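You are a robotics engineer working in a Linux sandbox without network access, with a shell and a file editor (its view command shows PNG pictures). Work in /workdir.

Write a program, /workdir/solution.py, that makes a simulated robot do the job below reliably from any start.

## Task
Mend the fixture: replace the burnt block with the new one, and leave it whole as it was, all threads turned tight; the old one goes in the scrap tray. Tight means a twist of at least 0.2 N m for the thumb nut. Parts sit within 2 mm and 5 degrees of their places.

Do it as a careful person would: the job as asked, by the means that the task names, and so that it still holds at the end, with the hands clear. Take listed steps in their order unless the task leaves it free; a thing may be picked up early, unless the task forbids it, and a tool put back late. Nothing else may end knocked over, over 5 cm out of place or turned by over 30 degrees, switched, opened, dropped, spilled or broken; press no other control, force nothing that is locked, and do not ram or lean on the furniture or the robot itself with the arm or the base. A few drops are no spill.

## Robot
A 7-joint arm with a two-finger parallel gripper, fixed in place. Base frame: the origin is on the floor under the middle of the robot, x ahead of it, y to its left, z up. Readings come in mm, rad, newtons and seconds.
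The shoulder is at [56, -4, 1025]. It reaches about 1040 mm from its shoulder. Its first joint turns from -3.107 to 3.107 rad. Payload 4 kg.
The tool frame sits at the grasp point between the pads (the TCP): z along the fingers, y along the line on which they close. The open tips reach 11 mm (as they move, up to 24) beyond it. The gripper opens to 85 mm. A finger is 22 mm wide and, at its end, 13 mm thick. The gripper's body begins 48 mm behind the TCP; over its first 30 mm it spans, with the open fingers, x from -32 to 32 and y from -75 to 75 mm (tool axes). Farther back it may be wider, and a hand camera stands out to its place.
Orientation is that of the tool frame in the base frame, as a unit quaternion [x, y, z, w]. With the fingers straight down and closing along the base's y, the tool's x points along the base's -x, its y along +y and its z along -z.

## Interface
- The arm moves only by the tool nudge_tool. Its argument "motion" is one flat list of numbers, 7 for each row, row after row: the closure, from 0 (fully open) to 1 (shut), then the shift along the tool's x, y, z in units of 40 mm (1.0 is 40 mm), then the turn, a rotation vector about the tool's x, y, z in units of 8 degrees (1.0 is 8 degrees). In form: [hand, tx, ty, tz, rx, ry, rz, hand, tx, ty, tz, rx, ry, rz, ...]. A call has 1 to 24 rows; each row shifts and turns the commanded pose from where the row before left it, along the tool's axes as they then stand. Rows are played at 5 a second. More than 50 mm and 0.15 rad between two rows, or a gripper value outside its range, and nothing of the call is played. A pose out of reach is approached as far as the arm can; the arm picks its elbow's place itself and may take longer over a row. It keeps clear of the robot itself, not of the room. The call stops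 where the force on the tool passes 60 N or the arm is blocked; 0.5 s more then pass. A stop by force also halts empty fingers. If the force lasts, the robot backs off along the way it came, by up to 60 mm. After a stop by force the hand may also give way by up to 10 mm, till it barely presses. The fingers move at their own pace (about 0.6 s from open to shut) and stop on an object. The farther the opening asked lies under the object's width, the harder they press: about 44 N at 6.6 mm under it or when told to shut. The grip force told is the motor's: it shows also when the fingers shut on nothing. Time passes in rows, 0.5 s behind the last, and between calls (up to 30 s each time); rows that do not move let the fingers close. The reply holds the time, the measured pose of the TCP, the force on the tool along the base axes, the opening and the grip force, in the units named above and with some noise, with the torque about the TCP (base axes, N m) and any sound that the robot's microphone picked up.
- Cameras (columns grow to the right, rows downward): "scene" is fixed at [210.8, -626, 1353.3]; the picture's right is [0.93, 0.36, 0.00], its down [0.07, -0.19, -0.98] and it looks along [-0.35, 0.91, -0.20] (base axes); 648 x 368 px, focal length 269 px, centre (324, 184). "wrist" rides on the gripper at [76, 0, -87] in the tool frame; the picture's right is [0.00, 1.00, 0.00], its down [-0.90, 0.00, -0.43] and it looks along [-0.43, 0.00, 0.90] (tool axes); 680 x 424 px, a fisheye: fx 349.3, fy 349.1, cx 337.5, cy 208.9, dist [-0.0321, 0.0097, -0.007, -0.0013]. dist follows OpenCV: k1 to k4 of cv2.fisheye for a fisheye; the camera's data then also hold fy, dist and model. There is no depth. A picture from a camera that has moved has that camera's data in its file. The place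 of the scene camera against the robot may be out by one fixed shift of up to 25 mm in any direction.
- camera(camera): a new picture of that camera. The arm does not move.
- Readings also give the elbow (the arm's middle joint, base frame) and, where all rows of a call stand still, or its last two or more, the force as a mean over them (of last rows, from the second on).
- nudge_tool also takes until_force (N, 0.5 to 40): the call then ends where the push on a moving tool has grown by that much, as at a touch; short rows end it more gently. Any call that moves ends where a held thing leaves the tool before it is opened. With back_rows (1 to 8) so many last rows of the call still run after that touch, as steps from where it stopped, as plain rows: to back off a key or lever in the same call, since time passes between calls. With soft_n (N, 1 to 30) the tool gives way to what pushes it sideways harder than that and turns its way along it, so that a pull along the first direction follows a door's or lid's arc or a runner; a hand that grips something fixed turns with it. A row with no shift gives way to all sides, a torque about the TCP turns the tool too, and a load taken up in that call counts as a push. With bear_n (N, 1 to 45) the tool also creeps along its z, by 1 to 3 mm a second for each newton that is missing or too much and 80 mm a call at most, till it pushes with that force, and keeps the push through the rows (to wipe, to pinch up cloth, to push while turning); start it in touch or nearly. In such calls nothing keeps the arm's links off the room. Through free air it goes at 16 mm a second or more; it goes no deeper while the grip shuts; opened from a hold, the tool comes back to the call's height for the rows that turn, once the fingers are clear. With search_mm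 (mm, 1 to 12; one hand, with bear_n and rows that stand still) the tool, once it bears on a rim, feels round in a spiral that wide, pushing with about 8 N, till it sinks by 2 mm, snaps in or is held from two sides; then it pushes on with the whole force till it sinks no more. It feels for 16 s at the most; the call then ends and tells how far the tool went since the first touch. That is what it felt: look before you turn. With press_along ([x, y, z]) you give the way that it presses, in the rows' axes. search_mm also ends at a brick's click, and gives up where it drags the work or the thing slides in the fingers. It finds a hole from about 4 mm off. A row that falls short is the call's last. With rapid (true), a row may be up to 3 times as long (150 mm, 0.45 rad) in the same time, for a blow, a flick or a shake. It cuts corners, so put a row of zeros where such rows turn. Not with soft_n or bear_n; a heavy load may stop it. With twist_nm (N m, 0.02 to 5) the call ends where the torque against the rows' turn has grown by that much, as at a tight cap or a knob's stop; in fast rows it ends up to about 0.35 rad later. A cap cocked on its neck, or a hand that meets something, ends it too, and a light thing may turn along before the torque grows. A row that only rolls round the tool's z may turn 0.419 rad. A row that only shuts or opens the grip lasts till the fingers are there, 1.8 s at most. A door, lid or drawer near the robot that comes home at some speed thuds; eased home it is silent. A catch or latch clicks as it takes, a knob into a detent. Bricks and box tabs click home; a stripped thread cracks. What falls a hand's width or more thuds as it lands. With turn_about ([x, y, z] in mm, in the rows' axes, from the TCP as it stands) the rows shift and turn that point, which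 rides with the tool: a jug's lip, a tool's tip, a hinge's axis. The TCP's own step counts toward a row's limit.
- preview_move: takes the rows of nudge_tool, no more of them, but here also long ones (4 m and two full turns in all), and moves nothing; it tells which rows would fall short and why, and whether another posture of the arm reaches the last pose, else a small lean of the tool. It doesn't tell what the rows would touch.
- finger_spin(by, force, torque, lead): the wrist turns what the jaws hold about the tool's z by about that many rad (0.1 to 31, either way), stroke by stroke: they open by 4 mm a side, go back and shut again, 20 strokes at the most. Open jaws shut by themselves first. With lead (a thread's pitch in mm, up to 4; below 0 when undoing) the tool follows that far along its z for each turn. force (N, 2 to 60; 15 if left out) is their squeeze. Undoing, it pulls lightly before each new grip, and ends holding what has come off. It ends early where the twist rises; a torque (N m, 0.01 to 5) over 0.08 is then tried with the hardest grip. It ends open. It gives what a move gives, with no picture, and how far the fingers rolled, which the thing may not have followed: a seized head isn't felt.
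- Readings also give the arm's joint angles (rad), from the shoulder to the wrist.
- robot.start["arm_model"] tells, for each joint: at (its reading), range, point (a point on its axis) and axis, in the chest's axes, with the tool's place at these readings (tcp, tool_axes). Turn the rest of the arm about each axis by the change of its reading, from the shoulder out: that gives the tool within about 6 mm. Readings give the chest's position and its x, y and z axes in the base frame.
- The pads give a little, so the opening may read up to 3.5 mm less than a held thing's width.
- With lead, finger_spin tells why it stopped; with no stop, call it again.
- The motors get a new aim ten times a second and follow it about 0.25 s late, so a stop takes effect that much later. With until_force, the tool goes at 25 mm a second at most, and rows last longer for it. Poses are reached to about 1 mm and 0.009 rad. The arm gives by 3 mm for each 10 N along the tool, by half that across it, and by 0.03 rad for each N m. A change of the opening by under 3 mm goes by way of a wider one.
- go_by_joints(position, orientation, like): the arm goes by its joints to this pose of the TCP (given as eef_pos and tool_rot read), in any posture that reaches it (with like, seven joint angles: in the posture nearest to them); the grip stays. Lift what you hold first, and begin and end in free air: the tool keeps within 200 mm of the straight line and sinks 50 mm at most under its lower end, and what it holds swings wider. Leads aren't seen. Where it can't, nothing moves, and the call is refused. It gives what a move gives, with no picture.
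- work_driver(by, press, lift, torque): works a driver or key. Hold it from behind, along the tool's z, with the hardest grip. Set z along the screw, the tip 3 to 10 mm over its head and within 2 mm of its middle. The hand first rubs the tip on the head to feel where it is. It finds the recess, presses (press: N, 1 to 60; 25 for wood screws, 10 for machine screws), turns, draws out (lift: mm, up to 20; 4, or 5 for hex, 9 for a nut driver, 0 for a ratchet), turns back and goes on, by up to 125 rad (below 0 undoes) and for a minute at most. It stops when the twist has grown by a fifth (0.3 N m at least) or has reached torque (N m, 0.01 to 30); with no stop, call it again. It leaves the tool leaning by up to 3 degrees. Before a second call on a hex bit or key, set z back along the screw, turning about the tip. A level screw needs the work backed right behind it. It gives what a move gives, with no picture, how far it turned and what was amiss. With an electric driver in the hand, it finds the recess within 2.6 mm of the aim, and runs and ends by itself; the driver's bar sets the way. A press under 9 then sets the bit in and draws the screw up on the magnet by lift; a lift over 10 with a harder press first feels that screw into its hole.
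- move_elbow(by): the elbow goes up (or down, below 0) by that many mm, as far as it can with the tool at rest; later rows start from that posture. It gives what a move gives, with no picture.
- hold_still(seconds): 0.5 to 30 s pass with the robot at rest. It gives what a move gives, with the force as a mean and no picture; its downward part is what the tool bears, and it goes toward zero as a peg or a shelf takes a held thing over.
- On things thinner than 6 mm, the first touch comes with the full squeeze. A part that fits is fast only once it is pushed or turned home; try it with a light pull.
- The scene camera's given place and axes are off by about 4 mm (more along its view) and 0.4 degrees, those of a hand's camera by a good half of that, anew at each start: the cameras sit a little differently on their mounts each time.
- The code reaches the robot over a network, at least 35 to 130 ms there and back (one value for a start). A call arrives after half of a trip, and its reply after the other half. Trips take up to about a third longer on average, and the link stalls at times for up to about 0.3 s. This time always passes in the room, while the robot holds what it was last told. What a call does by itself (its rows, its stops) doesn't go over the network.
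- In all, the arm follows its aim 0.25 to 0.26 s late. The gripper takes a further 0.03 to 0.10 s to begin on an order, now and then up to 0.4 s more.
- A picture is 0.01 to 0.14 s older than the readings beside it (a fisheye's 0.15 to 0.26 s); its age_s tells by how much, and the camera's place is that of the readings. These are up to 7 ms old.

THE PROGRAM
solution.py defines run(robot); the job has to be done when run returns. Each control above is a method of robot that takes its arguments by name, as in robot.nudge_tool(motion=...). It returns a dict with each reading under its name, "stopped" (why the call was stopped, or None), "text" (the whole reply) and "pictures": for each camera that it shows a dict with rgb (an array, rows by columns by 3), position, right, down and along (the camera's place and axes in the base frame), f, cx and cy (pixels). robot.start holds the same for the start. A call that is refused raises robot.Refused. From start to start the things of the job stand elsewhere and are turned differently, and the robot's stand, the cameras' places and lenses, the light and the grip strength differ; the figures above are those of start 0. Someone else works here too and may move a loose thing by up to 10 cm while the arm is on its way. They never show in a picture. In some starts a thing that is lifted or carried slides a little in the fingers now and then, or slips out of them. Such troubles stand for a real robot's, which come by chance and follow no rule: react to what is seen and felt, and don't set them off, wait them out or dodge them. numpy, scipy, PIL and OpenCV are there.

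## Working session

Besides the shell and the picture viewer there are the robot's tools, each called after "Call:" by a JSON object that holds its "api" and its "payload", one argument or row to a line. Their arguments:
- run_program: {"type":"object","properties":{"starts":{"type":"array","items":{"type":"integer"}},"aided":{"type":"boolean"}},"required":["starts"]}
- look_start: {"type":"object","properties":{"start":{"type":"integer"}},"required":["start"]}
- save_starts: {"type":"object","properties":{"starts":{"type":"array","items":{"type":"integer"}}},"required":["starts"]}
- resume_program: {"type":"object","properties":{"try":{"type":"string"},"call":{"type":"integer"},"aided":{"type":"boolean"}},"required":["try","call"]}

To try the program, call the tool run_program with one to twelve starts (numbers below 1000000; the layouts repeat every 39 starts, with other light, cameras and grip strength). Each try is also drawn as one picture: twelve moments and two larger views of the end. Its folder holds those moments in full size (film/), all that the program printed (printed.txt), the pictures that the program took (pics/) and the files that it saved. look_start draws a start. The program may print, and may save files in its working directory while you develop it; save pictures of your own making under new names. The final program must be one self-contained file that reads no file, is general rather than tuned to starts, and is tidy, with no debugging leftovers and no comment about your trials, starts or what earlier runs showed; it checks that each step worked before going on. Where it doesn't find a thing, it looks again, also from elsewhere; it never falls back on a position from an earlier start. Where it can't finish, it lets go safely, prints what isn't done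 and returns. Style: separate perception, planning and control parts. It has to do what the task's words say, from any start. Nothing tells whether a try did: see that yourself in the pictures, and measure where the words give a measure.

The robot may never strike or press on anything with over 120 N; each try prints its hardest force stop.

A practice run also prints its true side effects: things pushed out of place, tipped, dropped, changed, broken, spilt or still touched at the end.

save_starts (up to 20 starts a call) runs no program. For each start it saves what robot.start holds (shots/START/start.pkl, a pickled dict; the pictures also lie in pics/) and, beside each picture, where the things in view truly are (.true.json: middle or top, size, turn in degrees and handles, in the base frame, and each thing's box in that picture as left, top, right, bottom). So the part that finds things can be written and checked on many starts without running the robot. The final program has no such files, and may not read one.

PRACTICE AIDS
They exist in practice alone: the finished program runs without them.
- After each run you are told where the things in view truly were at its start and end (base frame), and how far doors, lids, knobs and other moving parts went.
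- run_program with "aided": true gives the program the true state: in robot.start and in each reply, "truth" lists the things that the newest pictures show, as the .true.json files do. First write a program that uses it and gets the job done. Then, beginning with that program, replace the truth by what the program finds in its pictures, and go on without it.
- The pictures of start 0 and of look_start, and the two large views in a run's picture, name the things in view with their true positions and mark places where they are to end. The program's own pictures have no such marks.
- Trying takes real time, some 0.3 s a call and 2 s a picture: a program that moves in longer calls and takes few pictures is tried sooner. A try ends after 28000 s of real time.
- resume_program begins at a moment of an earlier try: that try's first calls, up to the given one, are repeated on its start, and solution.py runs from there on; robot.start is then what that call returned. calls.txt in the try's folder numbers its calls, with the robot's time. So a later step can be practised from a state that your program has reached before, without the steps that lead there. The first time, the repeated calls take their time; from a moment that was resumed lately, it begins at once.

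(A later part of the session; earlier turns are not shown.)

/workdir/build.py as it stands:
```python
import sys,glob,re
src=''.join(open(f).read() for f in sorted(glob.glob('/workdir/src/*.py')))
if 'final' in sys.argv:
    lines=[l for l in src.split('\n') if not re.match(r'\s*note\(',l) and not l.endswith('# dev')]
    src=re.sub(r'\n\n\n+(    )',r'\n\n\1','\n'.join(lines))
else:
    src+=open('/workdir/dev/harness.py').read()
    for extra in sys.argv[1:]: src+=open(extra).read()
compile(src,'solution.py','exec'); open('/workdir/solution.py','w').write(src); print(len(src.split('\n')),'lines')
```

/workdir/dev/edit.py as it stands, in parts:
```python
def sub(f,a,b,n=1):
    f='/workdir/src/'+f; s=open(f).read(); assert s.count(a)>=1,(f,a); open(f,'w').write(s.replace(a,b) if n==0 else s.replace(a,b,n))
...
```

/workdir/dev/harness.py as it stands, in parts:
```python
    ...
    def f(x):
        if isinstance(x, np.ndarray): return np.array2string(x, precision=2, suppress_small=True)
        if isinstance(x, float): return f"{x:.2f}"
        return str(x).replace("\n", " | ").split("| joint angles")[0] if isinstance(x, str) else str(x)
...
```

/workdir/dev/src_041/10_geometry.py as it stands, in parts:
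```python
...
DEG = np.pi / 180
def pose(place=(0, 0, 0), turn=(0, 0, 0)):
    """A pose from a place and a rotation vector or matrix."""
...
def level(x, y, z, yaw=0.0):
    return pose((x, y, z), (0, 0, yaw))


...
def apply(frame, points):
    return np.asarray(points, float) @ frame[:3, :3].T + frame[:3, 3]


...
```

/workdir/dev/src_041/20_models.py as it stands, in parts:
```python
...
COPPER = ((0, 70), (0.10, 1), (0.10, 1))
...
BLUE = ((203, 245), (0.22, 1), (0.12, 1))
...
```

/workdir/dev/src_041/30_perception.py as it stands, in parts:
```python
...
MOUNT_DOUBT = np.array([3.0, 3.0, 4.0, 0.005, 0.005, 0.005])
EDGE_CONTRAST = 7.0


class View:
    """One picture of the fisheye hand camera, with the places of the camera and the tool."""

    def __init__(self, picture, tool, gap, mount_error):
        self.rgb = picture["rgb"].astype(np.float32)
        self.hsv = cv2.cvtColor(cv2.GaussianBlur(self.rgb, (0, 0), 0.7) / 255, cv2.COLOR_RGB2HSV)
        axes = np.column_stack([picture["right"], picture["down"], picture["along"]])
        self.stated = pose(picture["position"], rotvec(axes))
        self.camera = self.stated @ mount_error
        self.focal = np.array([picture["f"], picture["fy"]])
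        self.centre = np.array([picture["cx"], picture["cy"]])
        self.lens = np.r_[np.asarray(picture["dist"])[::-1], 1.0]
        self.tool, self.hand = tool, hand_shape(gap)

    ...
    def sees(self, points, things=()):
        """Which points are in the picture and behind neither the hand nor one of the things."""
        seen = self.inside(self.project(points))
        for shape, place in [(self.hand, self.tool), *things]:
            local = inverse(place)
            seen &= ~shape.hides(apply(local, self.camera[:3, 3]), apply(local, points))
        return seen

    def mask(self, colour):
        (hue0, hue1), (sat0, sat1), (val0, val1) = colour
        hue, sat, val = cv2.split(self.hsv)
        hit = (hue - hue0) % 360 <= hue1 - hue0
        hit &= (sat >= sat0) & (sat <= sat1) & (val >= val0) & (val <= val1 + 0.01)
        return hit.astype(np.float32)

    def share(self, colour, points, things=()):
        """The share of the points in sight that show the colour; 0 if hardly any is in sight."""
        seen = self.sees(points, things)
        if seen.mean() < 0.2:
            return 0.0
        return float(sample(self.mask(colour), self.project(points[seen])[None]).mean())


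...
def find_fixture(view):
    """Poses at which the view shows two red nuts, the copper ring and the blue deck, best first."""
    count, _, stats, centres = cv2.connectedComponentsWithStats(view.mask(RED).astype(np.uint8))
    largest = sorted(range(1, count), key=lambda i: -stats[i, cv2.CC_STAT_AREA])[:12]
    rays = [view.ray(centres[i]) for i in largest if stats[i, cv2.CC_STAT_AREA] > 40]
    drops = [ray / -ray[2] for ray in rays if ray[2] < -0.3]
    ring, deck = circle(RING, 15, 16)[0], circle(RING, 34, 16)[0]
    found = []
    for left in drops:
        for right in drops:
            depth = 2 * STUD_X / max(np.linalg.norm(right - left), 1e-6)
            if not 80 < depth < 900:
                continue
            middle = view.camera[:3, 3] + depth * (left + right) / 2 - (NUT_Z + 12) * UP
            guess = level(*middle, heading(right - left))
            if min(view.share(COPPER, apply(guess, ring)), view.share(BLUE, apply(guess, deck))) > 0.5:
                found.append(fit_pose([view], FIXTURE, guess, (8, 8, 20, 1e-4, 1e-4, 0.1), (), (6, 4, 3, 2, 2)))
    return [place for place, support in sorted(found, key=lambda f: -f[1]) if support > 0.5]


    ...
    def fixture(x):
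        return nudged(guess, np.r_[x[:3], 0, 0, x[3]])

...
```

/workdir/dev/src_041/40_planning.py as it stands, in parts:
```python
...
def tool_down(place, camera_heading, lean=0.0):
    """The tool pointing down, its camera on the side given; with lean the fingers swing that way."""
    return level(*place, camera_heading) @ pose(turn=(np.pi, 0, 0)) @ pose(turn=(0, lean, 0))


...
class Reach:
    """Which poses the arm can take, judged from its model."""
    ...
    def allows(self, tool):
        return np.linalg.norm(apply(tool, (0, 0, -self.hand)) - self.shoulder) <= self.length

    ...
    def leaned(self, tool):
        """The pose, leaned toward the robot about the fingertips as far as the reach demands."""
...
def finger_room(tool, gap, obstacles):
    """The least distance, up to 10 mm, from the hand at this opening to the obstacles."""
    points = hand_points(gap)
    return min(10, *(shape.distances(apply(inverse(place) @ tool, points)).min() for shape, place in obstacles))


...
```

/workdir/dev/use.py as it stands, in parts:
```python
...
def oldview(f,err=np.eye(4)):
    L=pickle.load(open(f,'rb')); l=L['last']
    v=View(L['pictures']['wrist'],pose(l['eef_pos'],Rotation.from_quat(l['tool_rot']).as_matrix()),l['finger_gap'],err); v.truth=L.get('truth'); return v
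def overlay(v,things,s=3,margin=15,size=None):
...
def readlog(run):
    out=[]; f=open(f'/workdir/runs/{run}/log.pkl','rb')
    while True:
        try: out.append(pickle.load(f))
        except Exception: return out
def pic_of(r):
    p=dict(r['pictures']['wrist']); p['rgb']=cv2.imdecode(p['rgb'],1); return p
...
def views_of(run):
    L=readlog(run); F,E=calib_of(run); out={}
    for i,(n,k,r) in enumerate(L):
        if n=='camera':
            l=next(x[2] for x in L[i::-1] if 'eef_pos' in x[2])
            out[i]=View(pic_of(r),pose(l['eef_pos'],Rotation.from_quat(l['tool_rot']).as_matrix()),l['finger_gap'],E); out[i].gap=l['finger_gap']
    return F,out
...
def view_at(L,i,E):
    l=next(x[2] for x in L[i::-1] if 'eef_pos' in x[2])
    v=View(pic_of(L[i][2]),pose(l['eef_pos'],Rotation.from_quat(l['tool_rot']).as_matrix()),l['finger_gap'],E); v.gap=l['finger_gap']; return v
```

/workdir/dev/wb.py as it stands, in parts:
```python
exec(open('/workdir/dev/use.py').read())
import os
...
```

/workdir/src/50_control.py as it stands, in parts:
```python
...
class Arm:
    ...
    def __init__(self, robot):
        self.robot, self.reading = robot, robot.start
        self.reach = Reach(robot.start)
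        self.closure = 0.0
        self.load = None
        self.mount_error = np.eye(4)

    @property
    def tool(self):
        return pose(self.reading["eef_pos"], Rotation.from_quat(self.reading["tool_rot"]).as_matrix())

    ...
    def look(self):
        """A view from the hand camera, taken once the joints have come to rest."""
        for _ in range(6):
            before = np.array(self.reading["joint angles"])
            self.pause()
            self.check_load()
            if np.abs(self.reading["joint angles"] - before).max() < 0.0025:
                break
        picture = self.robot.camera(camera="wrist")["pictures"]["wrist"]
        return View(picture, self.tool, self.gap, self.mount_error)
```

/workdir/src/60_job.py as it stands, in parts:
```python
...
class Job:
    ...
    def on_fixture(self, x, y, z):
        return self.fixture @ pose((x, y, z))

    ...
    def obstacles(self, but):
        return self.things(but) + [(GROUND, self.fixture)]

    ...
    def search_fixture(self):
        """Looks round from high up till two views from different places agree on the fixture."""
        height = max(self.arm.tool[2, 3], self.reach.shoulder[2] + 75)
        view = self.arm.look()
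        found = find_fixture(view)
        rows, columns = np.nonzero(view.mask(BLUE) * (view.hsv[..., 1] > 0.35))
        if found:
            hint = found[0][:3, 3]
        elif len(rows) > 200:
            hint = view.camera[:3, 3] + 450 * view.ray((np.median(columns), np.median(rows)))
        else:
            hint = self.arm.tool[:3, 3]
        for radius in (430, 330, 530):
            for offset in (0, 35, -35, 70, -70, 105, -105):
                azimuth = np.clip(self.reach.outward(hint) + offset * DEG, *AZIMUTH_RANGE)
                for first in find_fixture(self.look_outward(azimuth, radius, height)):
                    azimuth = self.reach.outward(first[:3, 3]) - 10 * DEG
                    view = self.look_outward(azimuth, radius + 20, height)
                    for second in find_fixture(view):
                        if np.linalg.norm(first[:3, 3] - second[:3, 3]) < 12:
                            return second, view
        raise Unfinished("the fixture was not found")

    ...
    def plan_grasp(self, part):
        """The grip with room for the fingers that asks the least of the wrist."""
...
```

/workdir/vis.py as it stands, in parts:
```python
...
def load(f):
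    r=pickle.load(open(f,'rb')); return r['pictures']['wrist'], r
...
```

```bash
cd /workdir && cat > /tmp/e.py <<'EOF'
exec(open('/workdir/dev/edit.py').read())
P='30_perception.py'
sub(P,'''EDGE_CONTRAST = 7.0

''','''EDGE_CONTRAST = 7.0
WARM_GREY = np.array([1.0, 0.955, 0.895])


def white_balance(rgb):
    """Gains for red, green and blue that undo the colour cast, judged by the room's warm grey floor and walls."""
    pixels = rgb[::4, ::4].reshape(-1, 3)
    tints = np.log(pixels[(pixels.max(1) > 30) & (pixels.max(1) < 245)] / WARM_GREY + 1)
    tints -= tints.mean(1, keepdims=True)
    cast = np.zeros(3)
    for _ in range(4):
        cast = np.median(tints[np.argsort(np.linalg.norm(tints - cast, axis=1))[:len(tints) // 2]], axis=0)
    return np.exp(cast.max() - cast).astype(np.float32)

''')
sub(P,'''    def __init__(self, picture, tool, gap, mount_error):
        self.rgb = picture["rgb"].astype(np.float32)
        self.hsv = cv2.cvtColor(cv2.GaussianBlur(self.rgb, (0, 0), 0.7) / 255, cv2.COLOR_RGB2HSV)
''','''    def __init__(self, picture, tool, gap, mount_error, gains):
        self.rgb = picture["rgb"].astype(np.float32)
        balanced = np.minimum(self.rgb * gains / 255, 1)
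        self.hsv = cv2.cvtColor(cv2.GaussianBlur(balanced, (0, 0), 0.7), cv2.COLOR_RGB2HSV)
''')
sub('50_control.py','''        self.mount_error = np.eye(4)
''','''        self.mount_error = np.eye(4)
        self.gains = white_balance(robot.start["pictures"]["wrist"]["rgb"])
''')
sub('50_control.py','return View(picture, self.tool, self.gap, self.mount_error)','return View(picture, self.tool, self.gap, self.mount_error, self.gains)')
sub(P,'if min(view.share(COPPER, apply(guess, ring)), view.share(BLUE, apply(guess, deck))) > 0.5:','if max(view.share(COPPER, apply(guess, ring)), view.share(BLUE, apply(guess, deck))) > 0.5:')
sub(P,'"""Poses at which the view shows two red nuts, the copper ring and the blue deck, best first."""','"""Poses at which the view shows two red nuts, the copper ring or blue deck, and the edges; best first."""')
EOF
python3 /tmp/e.py
python3 - <<'EOF'
s=open('/workdir/dev/use.py').read()
s=s.replace("l['finger_gap'],err)","l['finger_gap'],err,np.ones(3,np.float32))").replace("l['finger_gap'],E)","l['finger_gap'],E,white_balance(pic_of(L[0][2])['rgb']))")
open('/workdir/dev/use.py','w').write(s)
EOF
cat > dev/t_fix.py <<'EOF'
exec(open('/workdir/dev/use.py').read())
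import os,time
old={r['s']:r['g'] for r in pickle.load(open('/tmp/wb.pkl','rb'))['grey']}
D=[];miss=[];false=[];n=0;tmax=0;teal=[]
for s in sorted(int(d) for d in os.listdir('/workdir/shots') if d.isdigit()):
    S=pickle.load(open(f'/workdir/shots/{s}/start.pkl','rb')); p=S['pictures']['wrist']
    T=json.load(open(f'/workdir/shots/{s}/pics/000_wrist.true.json'))['things']
    g=white_balance(p['rgb']); d=np.log(g/(old[s]*WARM_GREY)); D.append(np.ptp(d))
    v=View(p,pose(S['eef_pos'],Rotation.from_quat(S['tool_rot']).as_matrix()),S['finger_gap'],np.eye(4),g)
    teal.append(np.median(v.hsv[v.mask(((140,200),(.35,1),(.2,1)))>0],0))
    t=time.time(); found=find_fixture(v); tmax=max(tmax,time.time()-t)
    pl=[t for t in T if t['name']=='clamp plate']
    F=level(*pl[0]['centre'][:2],785,-45*DEG) if pl else None
    good=[f for f in found if F is not None and np.linalg.norm(f[:3,3]-F[:3,3])<25]
    if len(good)<len(found): false.append((s,[f[:3,3].round().tolist() for f in found if not any(f is x for x in good)]))
    if F is not None and v.sees(apply(F,[(-46,0,30),(46,0,30),(-60,0,30),(60,0,30),(0,84,0)])).all():
        n+=1
        if not good: miss.append(s)
print('wb diff',np.percentile(D,[50,95,100]),'teal',np.percentile(np.array(teal),[0,50,100],axis=0).T); print(n,'miss',miss,'false',false,'tmax',tmax)
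L=readlog('043_start20')
for i,(n,k,r) in enumerate(L[:60]):
    if n=='camera': print(i,[f[:3,3].round().tolist() for f in find_fixture(view_at(L,i,np.eye(4)))],end='; ')
EOF
python3 dev/t_fix.py
```

```text
wb diff [0.01 0.03 0.04] teal [[169.7  175.4  177.62]
 [  0.5    0.58   0.67]
 [  0.3    0.55   0.82]]
82 miss [] false [(2088, [[-19.0, 1120.0, 602.0]]), (2101, [[146.0, 1160.0, 606.0]]), (2106, [[-60.0, 1044.0, 586.0]])] tmax 0.624485969543457
2 []; 6 [[246.0, 640.0, 781.0]]; 9 [[245.0, 640.0, 782.0]]; 13 []; 18 [[244.0, 641.0, 783.0]]; 24 []; 30 [[245.0, 641.0, 782.0]]; 35 []; 40 [[246.0, 640.0, 781.0]]; 44 [[245.0, 640.0, 782.0]]; 48 []; 53 [[244.0, 641.0, 783.0]]; 59 []; 
```

```bash
cd /workdir && cat > /tmp/q.py <<'EOF'
exec(open('/workdir/dev/use.py').read())
import os
seen=set(); out=[]
for s in range(2000,2160):
    if s%39 in seen: continue
    S=pickle.load(open(f'/workdir/shots/{s}/start.pkl','rb'))
    T=json.load(open(f'/workdir/shots/{s}/pics/000_wrist.true.json'))['things']+json.load(open(f'/workdir/shots/{s}/pics/000_scene.true.json'))['things']
    g=lambda n,k:next((t for t in T if t['name']==n and k in t),None)
    pl,nb,tr=g('clamp plate','centre'),g('new block','centre'),g('scrap tray','top')
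    if not(pl and nb and tr): continue
    seen.add(s%39)
    class R: start=S
    j=Job(R); j.arm.reading=dict(S); j.fixture=level(*pl['centre'][:2],785,-45*DEG)
    j.tray.place=level(*tr['top'][:2],750,tr['yaw']*DEG); j.new_block.place=level(*nb['centre'][:2],750,nb['yaw']*DEG)
    for side,nut in j.nuts.items(): nut.place=j.on_fixture(side*36,90,0)
    j.plate.place=j.plate_seat; j.old_block.place=j.fixture
    def room(p):
        t,w=j.plan_grasp(p); return round(float(finger_room(t,w+11,j.obstacles(p))),1)
    r=[room(j.plate)]; j.plate.place=j.on_fixture(0,50,7); r+=[room(j.old_block),room(j.new_block),room(j.plate)]
    j.plate.place=j.plate_seat; r+=[room(n) for n in j.nuts.values()]
    out.append((s%39,r))
print(len(out)); A=np.array([r for _,r in out]); print(A.min(0),np.sort(A[:,2])[:10])
EOF
python3 /tmp/q.py
```

```text
39
[1.5 3.3 3.6 1.5 2.2 2.6] [3.6 3.8 4.5 5.9 6.7 7.5 7.5 7.5 7.5 7.5]
```

```bash
cd /workdir && cat > /tmp/e.py <<'EOF'
exec(open('/workdir/dev/edit.py').read())
J='60_job.py'
sub(J,'''        height = max(self.arm.tool[2, 3], self.reach.shoulder[2] + 75)
        view = self.arm.look()
        found = find_fixture(view)
''','''        def within_reach(view):
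            return [place for place in find_fixture(view)
                    if self.reach.allows(self.reach.leaned(tool_down(place[:3, 3], 0)))]

        height = max(self.arm.tool[2, 3], self.reach.shoulder[2] + 75)
        view = self.arm.look()
        found = within_reach(view)
''')
sub(J,'for first in find_fixture(self.look_outward','for first in within_reach(self.look_outward')
sub(J,'for second in find_fixture(view)','for second in within_reach(view)')
EOF
python3 /tmp/e.py; python3 - <<'EOF'
exec(open('/workdir/dev/use.py').read())
S=pickle.load(open('/workdir/shots/2000/start.pkl','rb')); R=Reach(S); print(R.length,R.hand,R.shoulder)
for p in [(-19,1120,602),(146,1160,606),(-60,1044,586),(0,900,620),(243,639,785),(243,800,785),(243,900,785)]: print(p,R.allows(R.leaned(tool_down(np.array(p,float),0))))
EOF
python3 build.py
```

```text
727.1283817083449 309.50008077543373 [  60.3    0.  1024.8]
(-19, 1120, 602) False
(146, 1160, 606) False
(-60, 1044, 586) False
(0, 900, 620) True
(243, 639, 785) True
(243, 800, 785) True
(243, 900, 785) True
1774 lines
```

Call:
{"api": "run_program", "payload": {
  "starts": [20,15,2020,2044,2084,31,2088,2106,2123,2129,4,2067],
  "aided": true
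}}

```text
start 20: the program ran to its end; ended at 790 s after 452 calls; force stops 0; side effects: none; picture: runs/044_start20/film.png
truly, at the start (base frame, mm): new block middle [387.0, 590.0, 763.0], turned 138.0 degrees; clamp plate middle [243.0, 639.0, 795.0], turned -45.0 degrees; thumb nut middle [210.0, 671.0, 807.0], turned -45.0 degrees; thumb nut middle [275.0, 606.0, 807.0], turned -45.0 degrees; burnt block middle [243.0, 639.0, 798.0], turned -45.0 degrees; scrap tray top [498.0, 495.0, 754.0], turned 44.0 degrees
truly, at the end (base frame, mm): new block middle [243.0, 639.0, 798.0], turned 135.0 degrees; clamp plate middle [243.0, 639.0, 795.0], turned -45.0 degrees; thumb nut middle [210.0, 671.0, 807.0], turned -174.0 degrees; thumb nut middle [275.0, 606.0, 807.0], turned 172.0 degrees; burnt block middle [498.0, 493.0, 767.0], turned -71.0 degrees; scrap tray top [498.0, 495.0, 754.0], turned 44.0 degrees; scrap tray middle [498.0, 495.0, 765.0], turned 44.0 degrees; leaflet middle [35.0, 961.0, 883.0], turned -37.0 degrees
The fixture is mended.

start 15: the program ran to its end; ended at 855 s after 444 calls; force stops 0; side effects: none; picture: runs/044_start15/film.png
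truly, at the start (base frame, mm): new block middle [399.0, 420.0, 763.0], turned -21.0 degrees; clamp plate middle [243.0, 497.0, 795.0], turned -45.0 degrees; thumb nut middle [210.0, 530.0, 807.0], turned -45.0 degrees; thumb nut middle [275.0, 465.0, 807.0], turned -45.0 degrees; burnt block middle [243.0, 497.0, 798.0], turned -45.0 degrees; scrap tray top [497.0, 313.0, 754.0], turned 119.0 degrees; scrap tray middle [497.0, 313.0, 765.0], turned 119.0 degrees
truly, at the end (base frame, mm): new block middle [242.0, 497.0, 798.0], turned -45.0 degrees; clamp plate middle [242.0, 497.0, 795.0], turned -45.0 degrees; thumb nut middle [210.0, 530.0, 807.0], turned 36.0 degrees; thumb nut middle [275.0, 465.0, 807.0], turned 170.0 degrees; burnt block middle [495.0, 313.0, 767.0], turned -79.0 degrees; scrap tray top [497.0, 313.0, 754.0], turned 119.0 degrees; scrap tray middle [497.0, 313.0, 765.0], turned 119.0 degrees
The fixture is mended.

start 2020: the program ran to its end; ended at 838 s after 485 calls; force stops 0; side effects: none; picture: runs/044_start2020/film.png
truly, at the start (base frame, mm): new block middle [315.0, 522.0, 763.0], turned -52.0 degrees; clamp plate middle [243.0, 639.0, 795.0], turned -45.0 degrees; thumb nut middle [210.0, 671.0, 807.0], turned -45.0 degrees; thumb nut middle [275.0, 606.0, 807.0], turned -45.0 degrees; scrap tray top [492.0, 552.0, 754.0], turned -47.0 degrees
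truly, at the end (base frame, mm): new block middle [242.0, 639.0, 798.0], turned -45.0 degrees; clamp plate middle [242.0, 639.0, 795.0], turned -45.0 degrees; thumb nut middle [210.0, 671.0, 807.0], turned -176.0 degrees; thumb nut middle [275.0, 606.0, 807.0], turned 168.0 degrees; burnt block middle [489.0, 553.0, 767.0], turned -67.0 degrees; scrap tray top [492.0, 552.0, 754.0], turned -47.0 degrees; scrap tray middle [492.0, 552.0, 765.0], turned -47.0 degrees
The fixture is mended.

start 2044: the program ran to its end; ended at 819 s after 486 calls; force stops 0; side effects: none; picture: runs/044_start2044/film.png
truly, at the start (base frame, mm): new block middle [373.0, 497.0, 763.0], turned 13.0 degrees; clamp plate middle [207.0, 532.0, 795.0], turned -45.0 degrees; thumb nut middle [240.0, 500.0, 807.0], turned -45.0 degrees; burnt block middle [207.0, 532.0, 798.0], turned -45.0 degrees; scrap tray top [481.0, 400.0, 754.0], turned -42.0 degrees
truly, at the end (base frame, mm): new block middle [207.0, 533.0, 798.0], turned -45.0 degrees; clamp plate middle [207.0, 533.0, 795.0], turned -45.0 degrees; thumb nut middle [175.0, 565.0, 807.0], turned 39.0 degrees; thumb nut middle [240.0, 500.0, 807.0], turned 165.0 degrees; burnt block middle [482.0, 398.0, 767.0], turned -76.0 degrees; scrap tray top [481.0, 400.0, 754.0], turned -42.0 degrees; scrap tray middle [481.0, 400.0, 765.0], turned -42.0 degrees
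The fixture is mended.

start 2084: the program ran to its end; ended at 743 s after 454 calls; force stops 0; side effects: none; picture: runs/044_start2084/film.png
truly, at the start (base frame, mm): new block middle [209.0, 429.0, 763.0], turned 167.0 degrees; clamp plate middle [136.0, 532.0, 795.0], turned -45.0 degrees; thumb nut middle [104.0, 565.0, 807.0], turned -45.0 degrees; thumb nut middle [169.0, 500.0, 807.0], turned -45.0 degrees; burnt block middle [136.0, 532.0, 798.0], turned -45.0 degrees; scrap tray top [444.0, 380.0, 754.0], turned -48.0 degrees
truly, at the end (base frame, mm): new block middle [136.0, 533.0, 798.0], turned 135.0 degrees; clamp plate middle [136.0, 532.0, 795.0], turned -46.0 degrees; thumb nut middle [104.0, 565.0, 807.0], turned -171.0 degrees; thumb nut middle [169.0, 500.0, 807.0], turned 173.0 degrees; burnt block middle [443.0, 380.0, 767.0], turned -82.0 degrees; scrap tray top [445.0, 380.0, 754.0], turned -48.0 degrees; scrap tray middle [445.0, 380.0, 765.0], turned -48.0 degrees
The fixture is mended.

start 31: the program ran to its end; ended at 758 s after 426 calls; force stops 0; side effects: none; picture: runs/044_start31/film.png
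truly, at the start (base frame, mm): new block middle [315.0, 522.0, 763.0], turned -52.0 degrees; clamp plate middle [243.0, 639.0, 795.0], turned -45.0 degrees; thumb nut middle [210.0, 671.0, 807.0], turned -45.0 degrees; thumb nut middle [275.0, 606.0, 807.0], turned -45.0 degrees; burnt block middle [243.0, 639.0, 798.0], turned -45.0 degrees; scrap tray top [492.0, 552.0, 754.0], turned -47.0 degrees; scrap tray middle [492.0, 552.0, 765.0], turned -47.0 degrees
truly, at the end (base frame, mm): new block middle [242.0, 639.0, 798.0], turned -45.0 degrees; clamp plate middle [242.0, 638.0, 795.0], turned -45.0 degrees; thumb nut middle [210.0, 671.0, 807.0], turned -173.0 degrees; thumb nut middle [275.0, 606.0, 807.0], turned 169.0 degrees; burnt block middle [493.0, 550.0, 767.0], turned -67.0 degrees; scrap tray top [492.0, 552.0, 754.0], turned -47.0 degrees; scrap tray middle [492.0, 552.0, 765.0], turned -47.0 degrees
The fixture is mended.

start 2088: the program ran to its end; ended at 786 s after 487 calls; force stops 0; side effects: none; picture: runs/044_start2088/film.png
truly, at the start (base frame, mm): new block middle [356.0, 401.0, 763.0], turned -137.0 degrees; clamp plate middle [207.0, 532.0, 795.0], turned -45.0 degrees; thumb nut middle [175.0, 565.0, 807.0], turned -45.0 degrees; thumb nut middle [240.0, 500.0, 807.0], turned -45.0 degrees; burnt block middle [207.0, 532.0, 798.0], turned -45.0 degrees; scrap tray top [481.0, 338.0, 754.0], turned -57.0 degrees
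truly, at the end (base frame, mm): new block middle [207.0, 532.0, 798.0], turned -45.0 degrees; clamp plate middle [207.0, 532.0, 795.0], turned -45.0 degrees; thumb nut middle [175.0, 565.0, 807.0], turned 48.0 degrees; thumb nut middle [240.0, 500.0, 807.0], turned 168.0 degrees; burnt block middle [482.0, 340.0, 767.0], turned -80.0 degrees; scrap tray top [481.0, 338.0, 754.0], turned -57.0 degrees; scrap tray middle [481.0, 338.0, 765.0], turned -57.0 degrees
The fixture is mended.

start 2106: the program ran to its end; ended at 818 s after 492 calls; force stops 0; side effects: none; picture: runs/044_start2106/film.png
truly, at the start (base frame, mm): new block middle [397.0, 328.0, 763.0], turned 139.0 degrees; clamp plate middle [278.0, 462.0, 795.0], turned -45.0 degrees; thumb nut middle [245.0, 494.0, 807.0], turned -45.0 degrees; thumb nut middle [310.0, 429.0, 807.0], turned -45.0 degrees; burnt block middle [278.0, 462.0, 798.0], turned -45.0 degrees; scrap tray top [557.0, 301.0, 754.0], turned -43.0 degrees
truly, at the end (base frame, mm): new block middle [278.0, 462.0, 798.0], turned 135.0 degrees; clamp plate middle [277.0, 462.0, 795.0], turned -45.0 degrees; thumb nut middle [245.0, 494.0, 807.0], turned 30.0 degrees; thumb nut middle [310.0, 429.0, 807.0], turned 175.0 degrees; burnt block middle [558.0, 301.0, 767.0], turned -78.0 degrees; scrap tray top [557.0, 301.0, 754.0], turned -43.0 degrees; scrap tray middle [557.0, 301.0, 765.0], turned -43.0 degrees
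The fixture is mended.

start 2123: the program ran to its end; ended at 781 s after 478 calls; force stops 0; side effects: none; picture: runs/044_start2123/film.png
truly, at the start (base frame, mm): new block middle [209.0, 429.0, 763.0], turned 167.0 degrees; clamp plate middle [136.0, 532.0, 795.0], turned -45.0 degrees; thumb nut middle [104.0, 565.0, 807.0], turned -45.0 degrees; thumb nut middle [169.0, 500.0, 807.0], turned -45.0 degrees; burnt block middle [136.0, 532.0, 798.0], turned -45.0 degrees; scrap tray top [444.0, 380.0, 754.0], turned -48.0 degrees; scrap tray middle [444.0, 380.0, 765.0], turned -48.0 degrees
truly, at the end (base frame, mm): new block middle [136.0, 533.0, 798.0], turned 135.0 degrees; clamp plate middle [136.0, 532.0, 795.0], turned -45.0 degrees; thumb nut middle [104.0, 565.0, 807.0], turned 46.0 degrees; thumb nut middle [169.0, 500.0, 807.0], turned 171.0 degrees; burnt block middle [444.0, 382.0, 767.0], turned -82.0 degrees; scrap tray top [444.0, 380.0, 754.0], turned -48.0 degrees; scrap tray middle [444.0, 380.0, 765.0], turned -48.0 degrees
The fixture is mended.

start 2129: the program ran to its end; ended at 831 s after 504 calls; force stops 0; side effects: none; picture: runs/044_start2129/film.png
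truly, at the start (base frame, mm): new block middle [399.0, 444.0, 763.0], turned -84.0 degrees; clamp plate middle [278.0, 532.0, 795.0], turned -45.0 degrees; thumb nut middle [245.0, 565.0, 807.0], turned -45.0 degrees; thumb nut middle [310.0, 500.0, 807.0], turned -45.0 degrees; burnt block middle [278.0, 532.0, 798.0], turned -45.0 degrees; scrap tray top [538.0, 413.0, 754.0], turned -38.0 degrees; scrap tray middle [538.0, 413.0, 765.0], turned -38.0 degrees
truly, at the end (base frame, mm): new block middle [278.0, 533.0, 798.0], turned -46.0 degrees; clamp plate middle [277.0, 533.0, 795.0], turned -45.0 degrees; thumb nut middle [245.0, 565.0, 807.0], turned 33.0 degrees; thumb nut middle [310.0, 500.0, 807.0], turned 174.0 degrees; burnt block middle [537.0, 413.0, 767.0], turned -72.0 degrees; scrap tray top [538.0, 413.0, 754.0], turned -38.0 degrees; scrap tray middle [538.0, 413.0, 765.0], turned -38.0 degrees
The fixture is mended.

start 4: the program ran to its end; ended at 901 s after 539 calls; force stops 0; side effects: none; picture: runs/044_start4/film.png
truly, at the start (base frame, mm): new block middle [383.0, 442.0, 763.0], turned -27.0 degrees; clamp plate middle [278.0, 532.0, 795.0], turned -45.0 degrees; thumb nut middle [245.0, 565.0, 807.0], turned -45.0 degrees; thumb nut middle [310.0, 500.0, 807.0], turned -45.0 degrees; burnt block middle [278.0, 532.0, 798.0], turned -45.0 degrees; scrap tray top [531.0, 333.0, 754.0], turned -29.0 degrees; scrap tray middle [531.0, 333.0, 765.0], turned -29.0 degrees
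truly, at the end (base frame, mm): new block middle [278.0, 533.0, 798.0], turned -45.0 degrees; clamp plate middle [278.0, 532.0, 795.0], turned -45.0 degrees; thumb nut middle [245.0, 565.0, 807.0], turned 49.0 degrees; thumb nut middle [310.0, 500.0, 807.0], turned 170.0 degrees; burnt block middle [532.0, 334.0, 767.0], turned -77.0 degrees; scrap tray top [531.0, 333.0, 754.0], turned -29.0 degrees; scrap tray middle [531.0, 333.0, 765.0], turned -29.0 degrees
The fixture is mended.

start 2067: the program ran to its end; ended at 810 s after 471 calls; force stops 0; side effects: none; picture: runs/044_start2067/film.png
truly, at the start (base frame, mm): new block middle [397.0, 328.0, 763.0], turned 139.0 degrees; clamp plate middle [278.0, 462.0, 795.0], turned -45.0 degrees; thumb nut middle [245.0, 494.0, 807.0], turned -45.0 degrees; thumb nut middle [310.0, 429.0, 807.0], turned -45.0 degrees; burnt block middle [278.0, 462.0, 798.0], turned -45.0 degrees; scrap tray top [557.0, 301.0, 754.0], turned -43.0 degrees
truly, at the end (base frame, mm): new block middle [278.0, 462.0, 798.0], turned 135.0 degrees; clamp plate middle [278.0, 461.0, 795.0], turned -45.0 degrees; thumb nut middle [245.0, 494.0, 807.0], turned 32.0 degrees; thumb nut middle [310.0, 429.0, 807.0], turned -166.0 degrees; burnt block middle [558.0, 303.0, 767.0], turned -78.0 degrees; scrap tray top [557.0, 301.0, 754.0], turned -43.0 degrees; scrap tray middle [557.0, 301.0, 765.0], turned -43.0 degrees
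The fixture is mended.
```

```bash
cd /workdir && ls && grep -E "MISHAP|NO ROOM|STOPPED" runs/044_*/notes.txt | grep -v "it sank" | cut -c1-160; cat build.py; cat dev/p_inject.py
```

```text
build.py
dev
dump.py
mont.py
pics
runs
sh.py
shots
shp.py
solution.py
src
start0
vis.py
runs/044_start2020/notes.txt:[212] MISHAP the new block is not between the fingers t: 376.1 | eef_pos: [316.1, 521.3, 780.0] | tool_rot: [0.439, 0.898, -0.002, 
runs/044_start2088/notes.txt:[164] STOPPED stopped in row 6: the held thing left the tool; the commanded pose is now the measured one
runs/044_start2088/notes.txt:[164] MISHAP the part left the fingers t: 296.5 | eef_pos: [207.2, 531.2, 832.6] | tool_rot: [0.384, 0.924, 0.0, 0.001] | wrist_for
runs/044_start2106/notes.txt:[289] MISHAP the part left the fingers t: 453.7 | eef_pos: [316.0, 550.7, 846.7] | tool_rot: [0.841, 0.54, -0.001, -0.001] | wrist_
runs/044_start4/notes.txt:[256] STOPPED stopped in row 6: the held thing left the tool; the commanded pose is now the measured one
runs/044_start4/notes.txt:[256] MISHAP the part left the fingers t: 418.4 | eef_pos: [313.4, 570.2, 831.4] | tool_rot: [0.38, 0.925, -0.002, -0.002] | wrist_for
runs/044_start4/notes.txt:[324] MISHAP the left thumb nut had to be laid out first t: 509.9 | eef_pos: [317.2, 622.8, 857.0] | tool_rot: [0.131, 0.991, -0.001, 
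import sys,glob,re
src=''.join(open(f).read() for f in sorted(glob.glob('/workdir/src/*.py')))
if 'final' in sys.argv:
    lines=[l for l in src.split('\n') if not re.match(r'\s*note\(',l) and not l.endswith('# dev')]
    src=re.sub(r'\n\n\n+(    )',r'\n\n\1','\n'.join(lines))
else:
    src+=open('/workdir/dev/harness.py').read()
    for extra in sys.argv[1:]: src+=open(extra).read()
compile(src,'solution.py','exec'); open('/workdir/solution.py','w').write(src); print(len(src.split('\n')),'lines')

# whole job, with parts let go at a random moment of a carry
ODDS = {"thumb nut": 0.3, "clamp plate": 0.5, "burnt block": 0.5, "new block": 0.6}
_job_run = _run
def _run(robot):
    rng = np.random.default_rng(int(abs(robot.start["eef_pos"][0] * 10 + robot.start["eef_pos"][1] * 1000)) + 7)
    plan = {"at": None, "count": {}}
    take, play = Job.take, Arm.play
    def new_take(self, part, grip):
        take(self, part, grip)
        n = plan["count"].get(part.name, 0)
        odds = next(v for k, v in ODDS.items() if k in part.name)
        plan["at"] = None
        if n < 1 and rng.random() < odds:
            plan["at"] = rng.uniform(8, 110 if "block" not in part.name else 220); plan["part"] = part; plan["job"] = self
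    def new_play(self, rows, **options):
        if plan["at"] is None or self.load is None:
            return play(self, rows, **options)
        for k, row in enumerate(rows):
            plan["at"] -= 40 * np.linalg.norm(row[1:4])
            if plan["at"] < 0:
                plan["at"] = None; part = plan["part"]; plan["count"][part.name] = 1
                if k: play(self, rows[:k], **options)
                note("DROP", part.name, plan["job"].describe(self.tool @ plan["job"].grip))
                c, load, self.load = self.closure, self.load, None
                self.set_gap(self.gap + 7); self.pause()
                self.load = load
                raise Stopped("probe drop")
        return play(self, rows, **options)
    Job.take, Arm.play = new_take, new_play
    _job_run(robot)
```

```bash
cd /workdir && cat src/10_geometry.py src/20_models.py
```

```text
"""Mend the fixture: swap its burnt block for the new one and screw the clamp plate down again.

Lengths are in mm, angles in rad, poses are 4 x 4 matrices in the robot's base frame.
The parts of this file: geometry, models of the parts, perception, planning, control, the job.
"""
from collections import namedtuple

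import cv2
import numpy as np
from scipy.spatial import ConvexHull
from scipy.spatial.transform import Rotation

# ----------------------------------------------------------------------------------------------
# Geometry
# ----------------------------------------------------------------------------------------------

UP = np.array([0.0, 0.0, 1.0])
DEG = np.pi / 180


def pose(place=(0, 0, 0), turn=(0, 0, 0)):
    """A pose from a place and a rotation vector or matrix."""
    turn = np.asarray(turn, float)
    result = np.eye(4)
    result[:3, :3] = turn if turn.ndim == 2 else Rotation.from_rotvec(turn).as_matrix()
    result[:3, 3] = place
    return result


def level(x, y, z, yaw=0.0):
    return pose((x, y, z), (0, 0, yaw))


def inverse(frame):
    return pose(-frame[:3, :3].T @ frame[:3, 3], frame[:3, :3].T)


def apply(frame, points):
    return np.asarray(points, float) @ frame[:3, :3].T + frame[:3, 3]


def shifted(frame, shift):
    return pose(frame[:3, 3] + shift, frame[:3, :3])


def rotvec(matrix):
    return Rotation.from_matrix(matrix[:3, :3]).as_rotvec()


def heading(vector):
    return np.arctan2(vector[1], vector[0])


def tilt(frame):
    """The angle between a frame's z axis and the vertical, upward."""
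    return np.arccos(np.clip(frame[2, 2], -1, 1))


def wrap(angle, period=2 * np.pi):
    return (angle + period / 2) % period - period / 2


def unit(vectors):
    return vectors / np.maximum(np.linalg.norm(vectors, axis=-1, keepdims=True), 1e-9)


def apart(a, b):
    """The level distance between two poses."""
    return np.hypot(*(a[:2, 3] - b[:2, 3]))


# ----------------------------------------------------------------------------------------------
# Models of the parts
#
# A loose part's frame lies in the middle of its underside, x along its length. The fixture's
# frame lies on its deck between the two studs, x along the plate, y toward the copper ring.
# ----------------------------------------------------------------------------------------------

STUD_X, STUD_TOP, PIN_TOP = 46.0, 26.0, 5.0
PLATE_Z, NUT_Z, GUIDE_TOP = 5.9, 13.8, 7.0
DECK = (-75.0, 75.0, -22.0, 150.0)
DECK_HEIGHT = 35.0
RING = (0.0, 84.0, 0.8)
WINDOW_X, WINDOW_Y = 11.6, 9.7
PITCH, THREAD_LENGTH = 1.0, 6.5
TRAY_FLOOR, TRAY_RIM = 4.0, 30.0
FINGER_REACH, FINGER_WIDTH, FINGER_THICKNESS = 23.5, 22.0, 13.0


def circle(centre, radius, count):
    """Points and tangents along a level circle."""
    angles = (np.arange(count) + 0.5) * 2 * np.pi / count
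    spokes = np.column_stack([np.cos(angles), np.sin(angles), np.zeros(count)])
    return np.array(centre) + radius * spokes, np.cross(UP, spokes)


def line(start, end, spacing):
    """Points and tangents along a straight edge, without its corners."""
    start, way = np.array(start, float), np.subtract(end, start)
    count = max(2, int(np.linalg.norm(way) / spacing))
    return start + np.linspace(0, 1, count + 2)[1:-1, None] * way, np.tile(unit(way), (count, 1))


def rectangle(x0, x1, y0, y1, z, spacing):
    corners = [(x0, y0, z), (x1, y0, z), (x1, y1, z), (x0, y1, z)]
    return [line(corners[i - 1], corners[i], spacing) for i in range(4)]


def rim(radius, z, side):
    """A circle round the z axis that is an edge only on its near (1) or its far (-1) side."""
    points, tangents = circle((0, 0, z), radius, 48)
    return points, tangents, side * np.cross(tangents, UP)


def box(x0, x1, y0, y1, z0, z1):
    """A convex solid as outward normals and their offsets."""
    return np.vstack([np.eye(3), -np.eye(3)]), np.array([x1, y1, z1, -x0, -y0, -z0], float)


def drum(radius, z0, z1, x=0.0):
    spokes = circle((0, 0, 0), 1.0, 16)[0]
    return np.vstack([spokes, UP, -UP]), np.r_[radius + x * spokes[:, 0], z1, -z0]


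class Shape:
    """The edges by which a rigid thing is seen and the convex solids with which it hides."""

    def __init__(self, edges, solids):
        self.points = np.vstack([edge[0] for edge in edges] or [np.zeros((0, 3))])
        self.tangents = np.vstack([edge[1] for edge in edges] or [np.zeros((0, 3))])
        self.facing = np.vstack([edge[2] if len(edge) > 2 else 0 * edge[0] for edge in edges] or [np.zeros((0, 3))])
        self.solids = solids

    def distances(self, points):
        """About how far each point is from the solids; below 0 inside."""
        return np.min([(points @ normals.T - offsets).max(1) for normals, offsets in self.solids], axis=0)

    def hides(self, eye, points):
        """Which points cannot be seen from the eye; all in the shape's own frame."""
        hidden = np.zeros(len(points), bool)
        for normals, offsets in self.solids:
            rate = (eye - points) @ normals.T + 1e-9
            crossing = (offsets - 0.3 - points @ normals.T) / rate
            hidden |= np.where(rate < 0, crossing, 0).max(1) < np.where(rate > 0, crossing, 1).min(1)
        return hidden

    def skin(self):
        """Points about 1 mm apart on the outside of a part's solids, and their normals."""
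        grid = np.mgrid[-60:61, -18:19, 0:27].reshape(3, -1).T
        depth, outward = np.full(len(grid), np.inf), np.zeros(grid.shape)
        for normals, offsets in self.solids:
            heights = grid @ normals.T - offsets
            nearer = heights.max(1) < depth
            depth[nearer], outward[nearer] = heights.max(1)[nearer], normals[heights.argmax(1)[nearer]]
        outer = np.abs(depth + 0.4) < 0.5
        return (grid - depth[:, None] * outward)[outer], outward[outer]


def fixture_shape():
    """The fixture as it is met, with the plate and the nuts on."""
    edges = [circle(RING, 21.8, 40), circle(RING, 8.0, 20)]
    solids = [box(-60, 60, -18, 18, 0, NUT_Z - 0.3), box(-11, 11, -9, 9, 0, 23)]
    for side in (-1, 1):
        edges.append(circle((side * STUD_X, 0, NUT_Z + 16.8), 3.45, 16))
        edges.append(line((-32, side * 17.9, NUT_Z - 0.1), (32, side * 17.9, NUT_Z - 0.1), 3))
        solids.append(drum(13.5, NUT_Z + 7, NUT_Z + 16.6, side * STUD_X))
        for y in (32.15, 105.15):
            edges += rectangle(side * 45.1, side * 54.85, y, y + 29.7, GUIDE_TOP, 3)
    return Shape(edges, solids)


def bare_fixture_shape():
    """The deck with its foot, guides, studs, collars and pins."""
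    solids = [box(*DECK, -DECK_HEIGHT, 0), box(-91, 91, -5, 133, -DECK_HEIGHT, 4 - DECK_HEIGHT),
              box(-45, 45, 135, 145, 0, GUIDE_TOP)]
    for side in (-1, 1):
        solids += [box(side * 50 - 5, side * 50 + 5, y, y + 30, 0, GUIDE_TOP) for y in (32, 105)]
        solids += [drum(3, 0, STUD_TOP, side * STUD_X), drum(8, 0, PLATE_Z - 0.3, side * STUD_X),
                   drum(1.8, 0, PIN_TOP, side * 19)]
    return Shape([], solids)


def nut_shape():
    edges = [circle((0, 0, 16.9), 3.65, 32), rim(13.4, 16.9, 1), rim(13.85, 16.3, -1), rim(13.8, 8.2, 1),
             circle((0, 0, 0), 3.4, 16), circle((0, 0, 0), 7.5, 24)]
    return Shape(edges, [drum(13.2, 8.2, 16.3), drum(7.5, 0, 8.7)])


def plate_shape():
    edges = rectangle(-59.9, 59.9, -17.9, 17.9, 7.8, 3) + rectangle(-59.9, 59.9, -17.9, 17.9, 0.1, 3)
    edges += rectangle(-WINDOW_X, WINDOW_X, -WINDOW_Y, WINDOW_Y, 7.8, 2)
    edges += [circle((side * STUD_X, 0, 7.8), 3.7, 20) for side in (-1, 1)]
    return Shape(edges, [box(-60, 60, -18, 18, 0, 7.8)])


def turned_over(plate):
    """The pose in which the plate fills the same room with its other face up."""
    return plate @ pose((0, 0, PLATE.top), (np.pi, 0, 0))


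def block_shape():
    edges = rectangle(-26, 26, -11, 11, 6, 2) + rectangle(-26, 26, -11, 11, 0, 2)
    for side in (-1, 1):
        edges += [circle((side * 19, 0, z), 2.45, 14) for z in (0, 6)]
        edges.append(line((side * 10.9, -7, 6), (side * 10.9, 7, 6), 2))
        points, tangents = line((side * 10.95, -7, 19), (side * 10.95, 7, 19), 2)
        edges.append((points, tangents, np.tile((-side, 0, 0), (len(points), 1))))
    prongs = [drum(1.5, 19, 26, side * 4.5) for side in (-1, 1)]
    return Shape(edges, [box(-26, 26, -11, 11, 0, 6), box(-11, 11, -9, 9, 5, 19.2), *prongs])


def tray_shape():
    walls = [box(x - 2, x + 2, -75, 75, 0, TRAY_RIM) for x in (-58, 58)]
    return Shape([], walls + [box(-60, 60, y - 2, y + 2, 0, TRAY_RIM) for y in (-73, 73)])


def hand_shape(gap):
    """The fingers with their links and the gripper's body, in the tool frame."""
    inner = gap / 2
    tip = FINGER_REACH - 12 * (gap / 85) ** 3
    solids = [box(-34, 34, -75, 75, -90, -46)]
    for y0, y1, x, z in ((inner - 1.5, inner + 15, 12.5, tip + 1), (inner + 3, inner + 45, 21, tip - 26)):
        solids += [box(-x, x, y0, y1, -50, z), box(-x, x, -y1, -y0, -50, z)]
    return Shape([], solids)


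class Kind:
    """How a kind of part looks and how it is gripped.

    outline: length and width as seen from above, at the height 'seen_at'; top: its height;
    colour: ranges of hue in degrees, saturation and value; symmetry: the turn about z after
    which it is the same; widths: what the fingers span across and along it; tips: how far over
    its underside the fingertips end; settles: the slope at which it may be let go.
    """

    def __init__(self, shape, outline, seen_at, top, colour, symmetry, widths=(), tips=0.0, settles=0.0):
        self.shape, self.outline, self.seen_at, self.top = shape, outline, seen_at, top
        self.colour, self.symmetry, self.widths, self.tips = colour, symmetry, widths, tips
        self.settles = settles
        self.skin, self.normals = shape.skin()


RED = ((-25, 13), (0.40, 1), (0.15, 1))
ORANGE = ((14, 46), (0.50, 1), (0.20, 1))
YELLOW = ((32, 70), (0.50, 1), (0.05, 1))
LEMON = ((39, 70), (0.50, 1), (0.05, 1))
COPPER = ((0, 70), (0.10, 1), (0.10, 1))
BROWN = ((-40, 45), (0.10, 0.75), (0.03, 0.45))
BLUE = ((203, 245), (0.22, 1), (0.12, 1))
TEAL = ((130, 203), (0.15, 1), (0.10, 1))
GREY = ((-60, 300), (0, 0.24), (0.22, 1))

FIXTURE, BARE_FIXTURE = fixture_shape(), bare_fixture_shape()
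GROUND = Shape([], [box(*DECK, -DECK_HEIGHT, 0), box(-2000, 2000, -2000, 2000, -500, -DECK_HEIGHT)])
NUT = Kind(nut_shape(), (25, 25), 13, 17, RED, 0, (27,), 3.5, 12 * DEG)
PLATE = Kind(plate_shape(), (120, 36), 8, 8, GREY, np.pi, (36,), -6.0, 8 * DEG)
RAIL = Kind(Shape([], [box(-WINDOW_X, WINDOW_X, WINDOW_Y, 18, 0, 7.8)]), (23, 8), 8, 8, GREY, np.pi, settles=8 * DEG)
BESIDE_RAIL = Shape([], [box(x0, x1, -18, y1, 0, 7.8) for x0, x1, y1 in
                         ((-60, -WINDOW_X, 18), (WINDOW_X, 60, 18), (-60, 60, -WINDOW_Y))])
NEW_BLOCK = Kind(block_shape(), (52, 22), 6, 26, ORANGE, np.pi, (18, 22), 7.5, 25 * DEG)
OLD_BLOCK = Kind(block_shape(), (52, 22), 6, 26, BROWN, np.pi, (18, 22), 7.5, np.pi)
TRAY = Kind(tray_shape(), (120, 150), TRAY_RIM, TRAY_RIM, YELLOW, np.pi)
```

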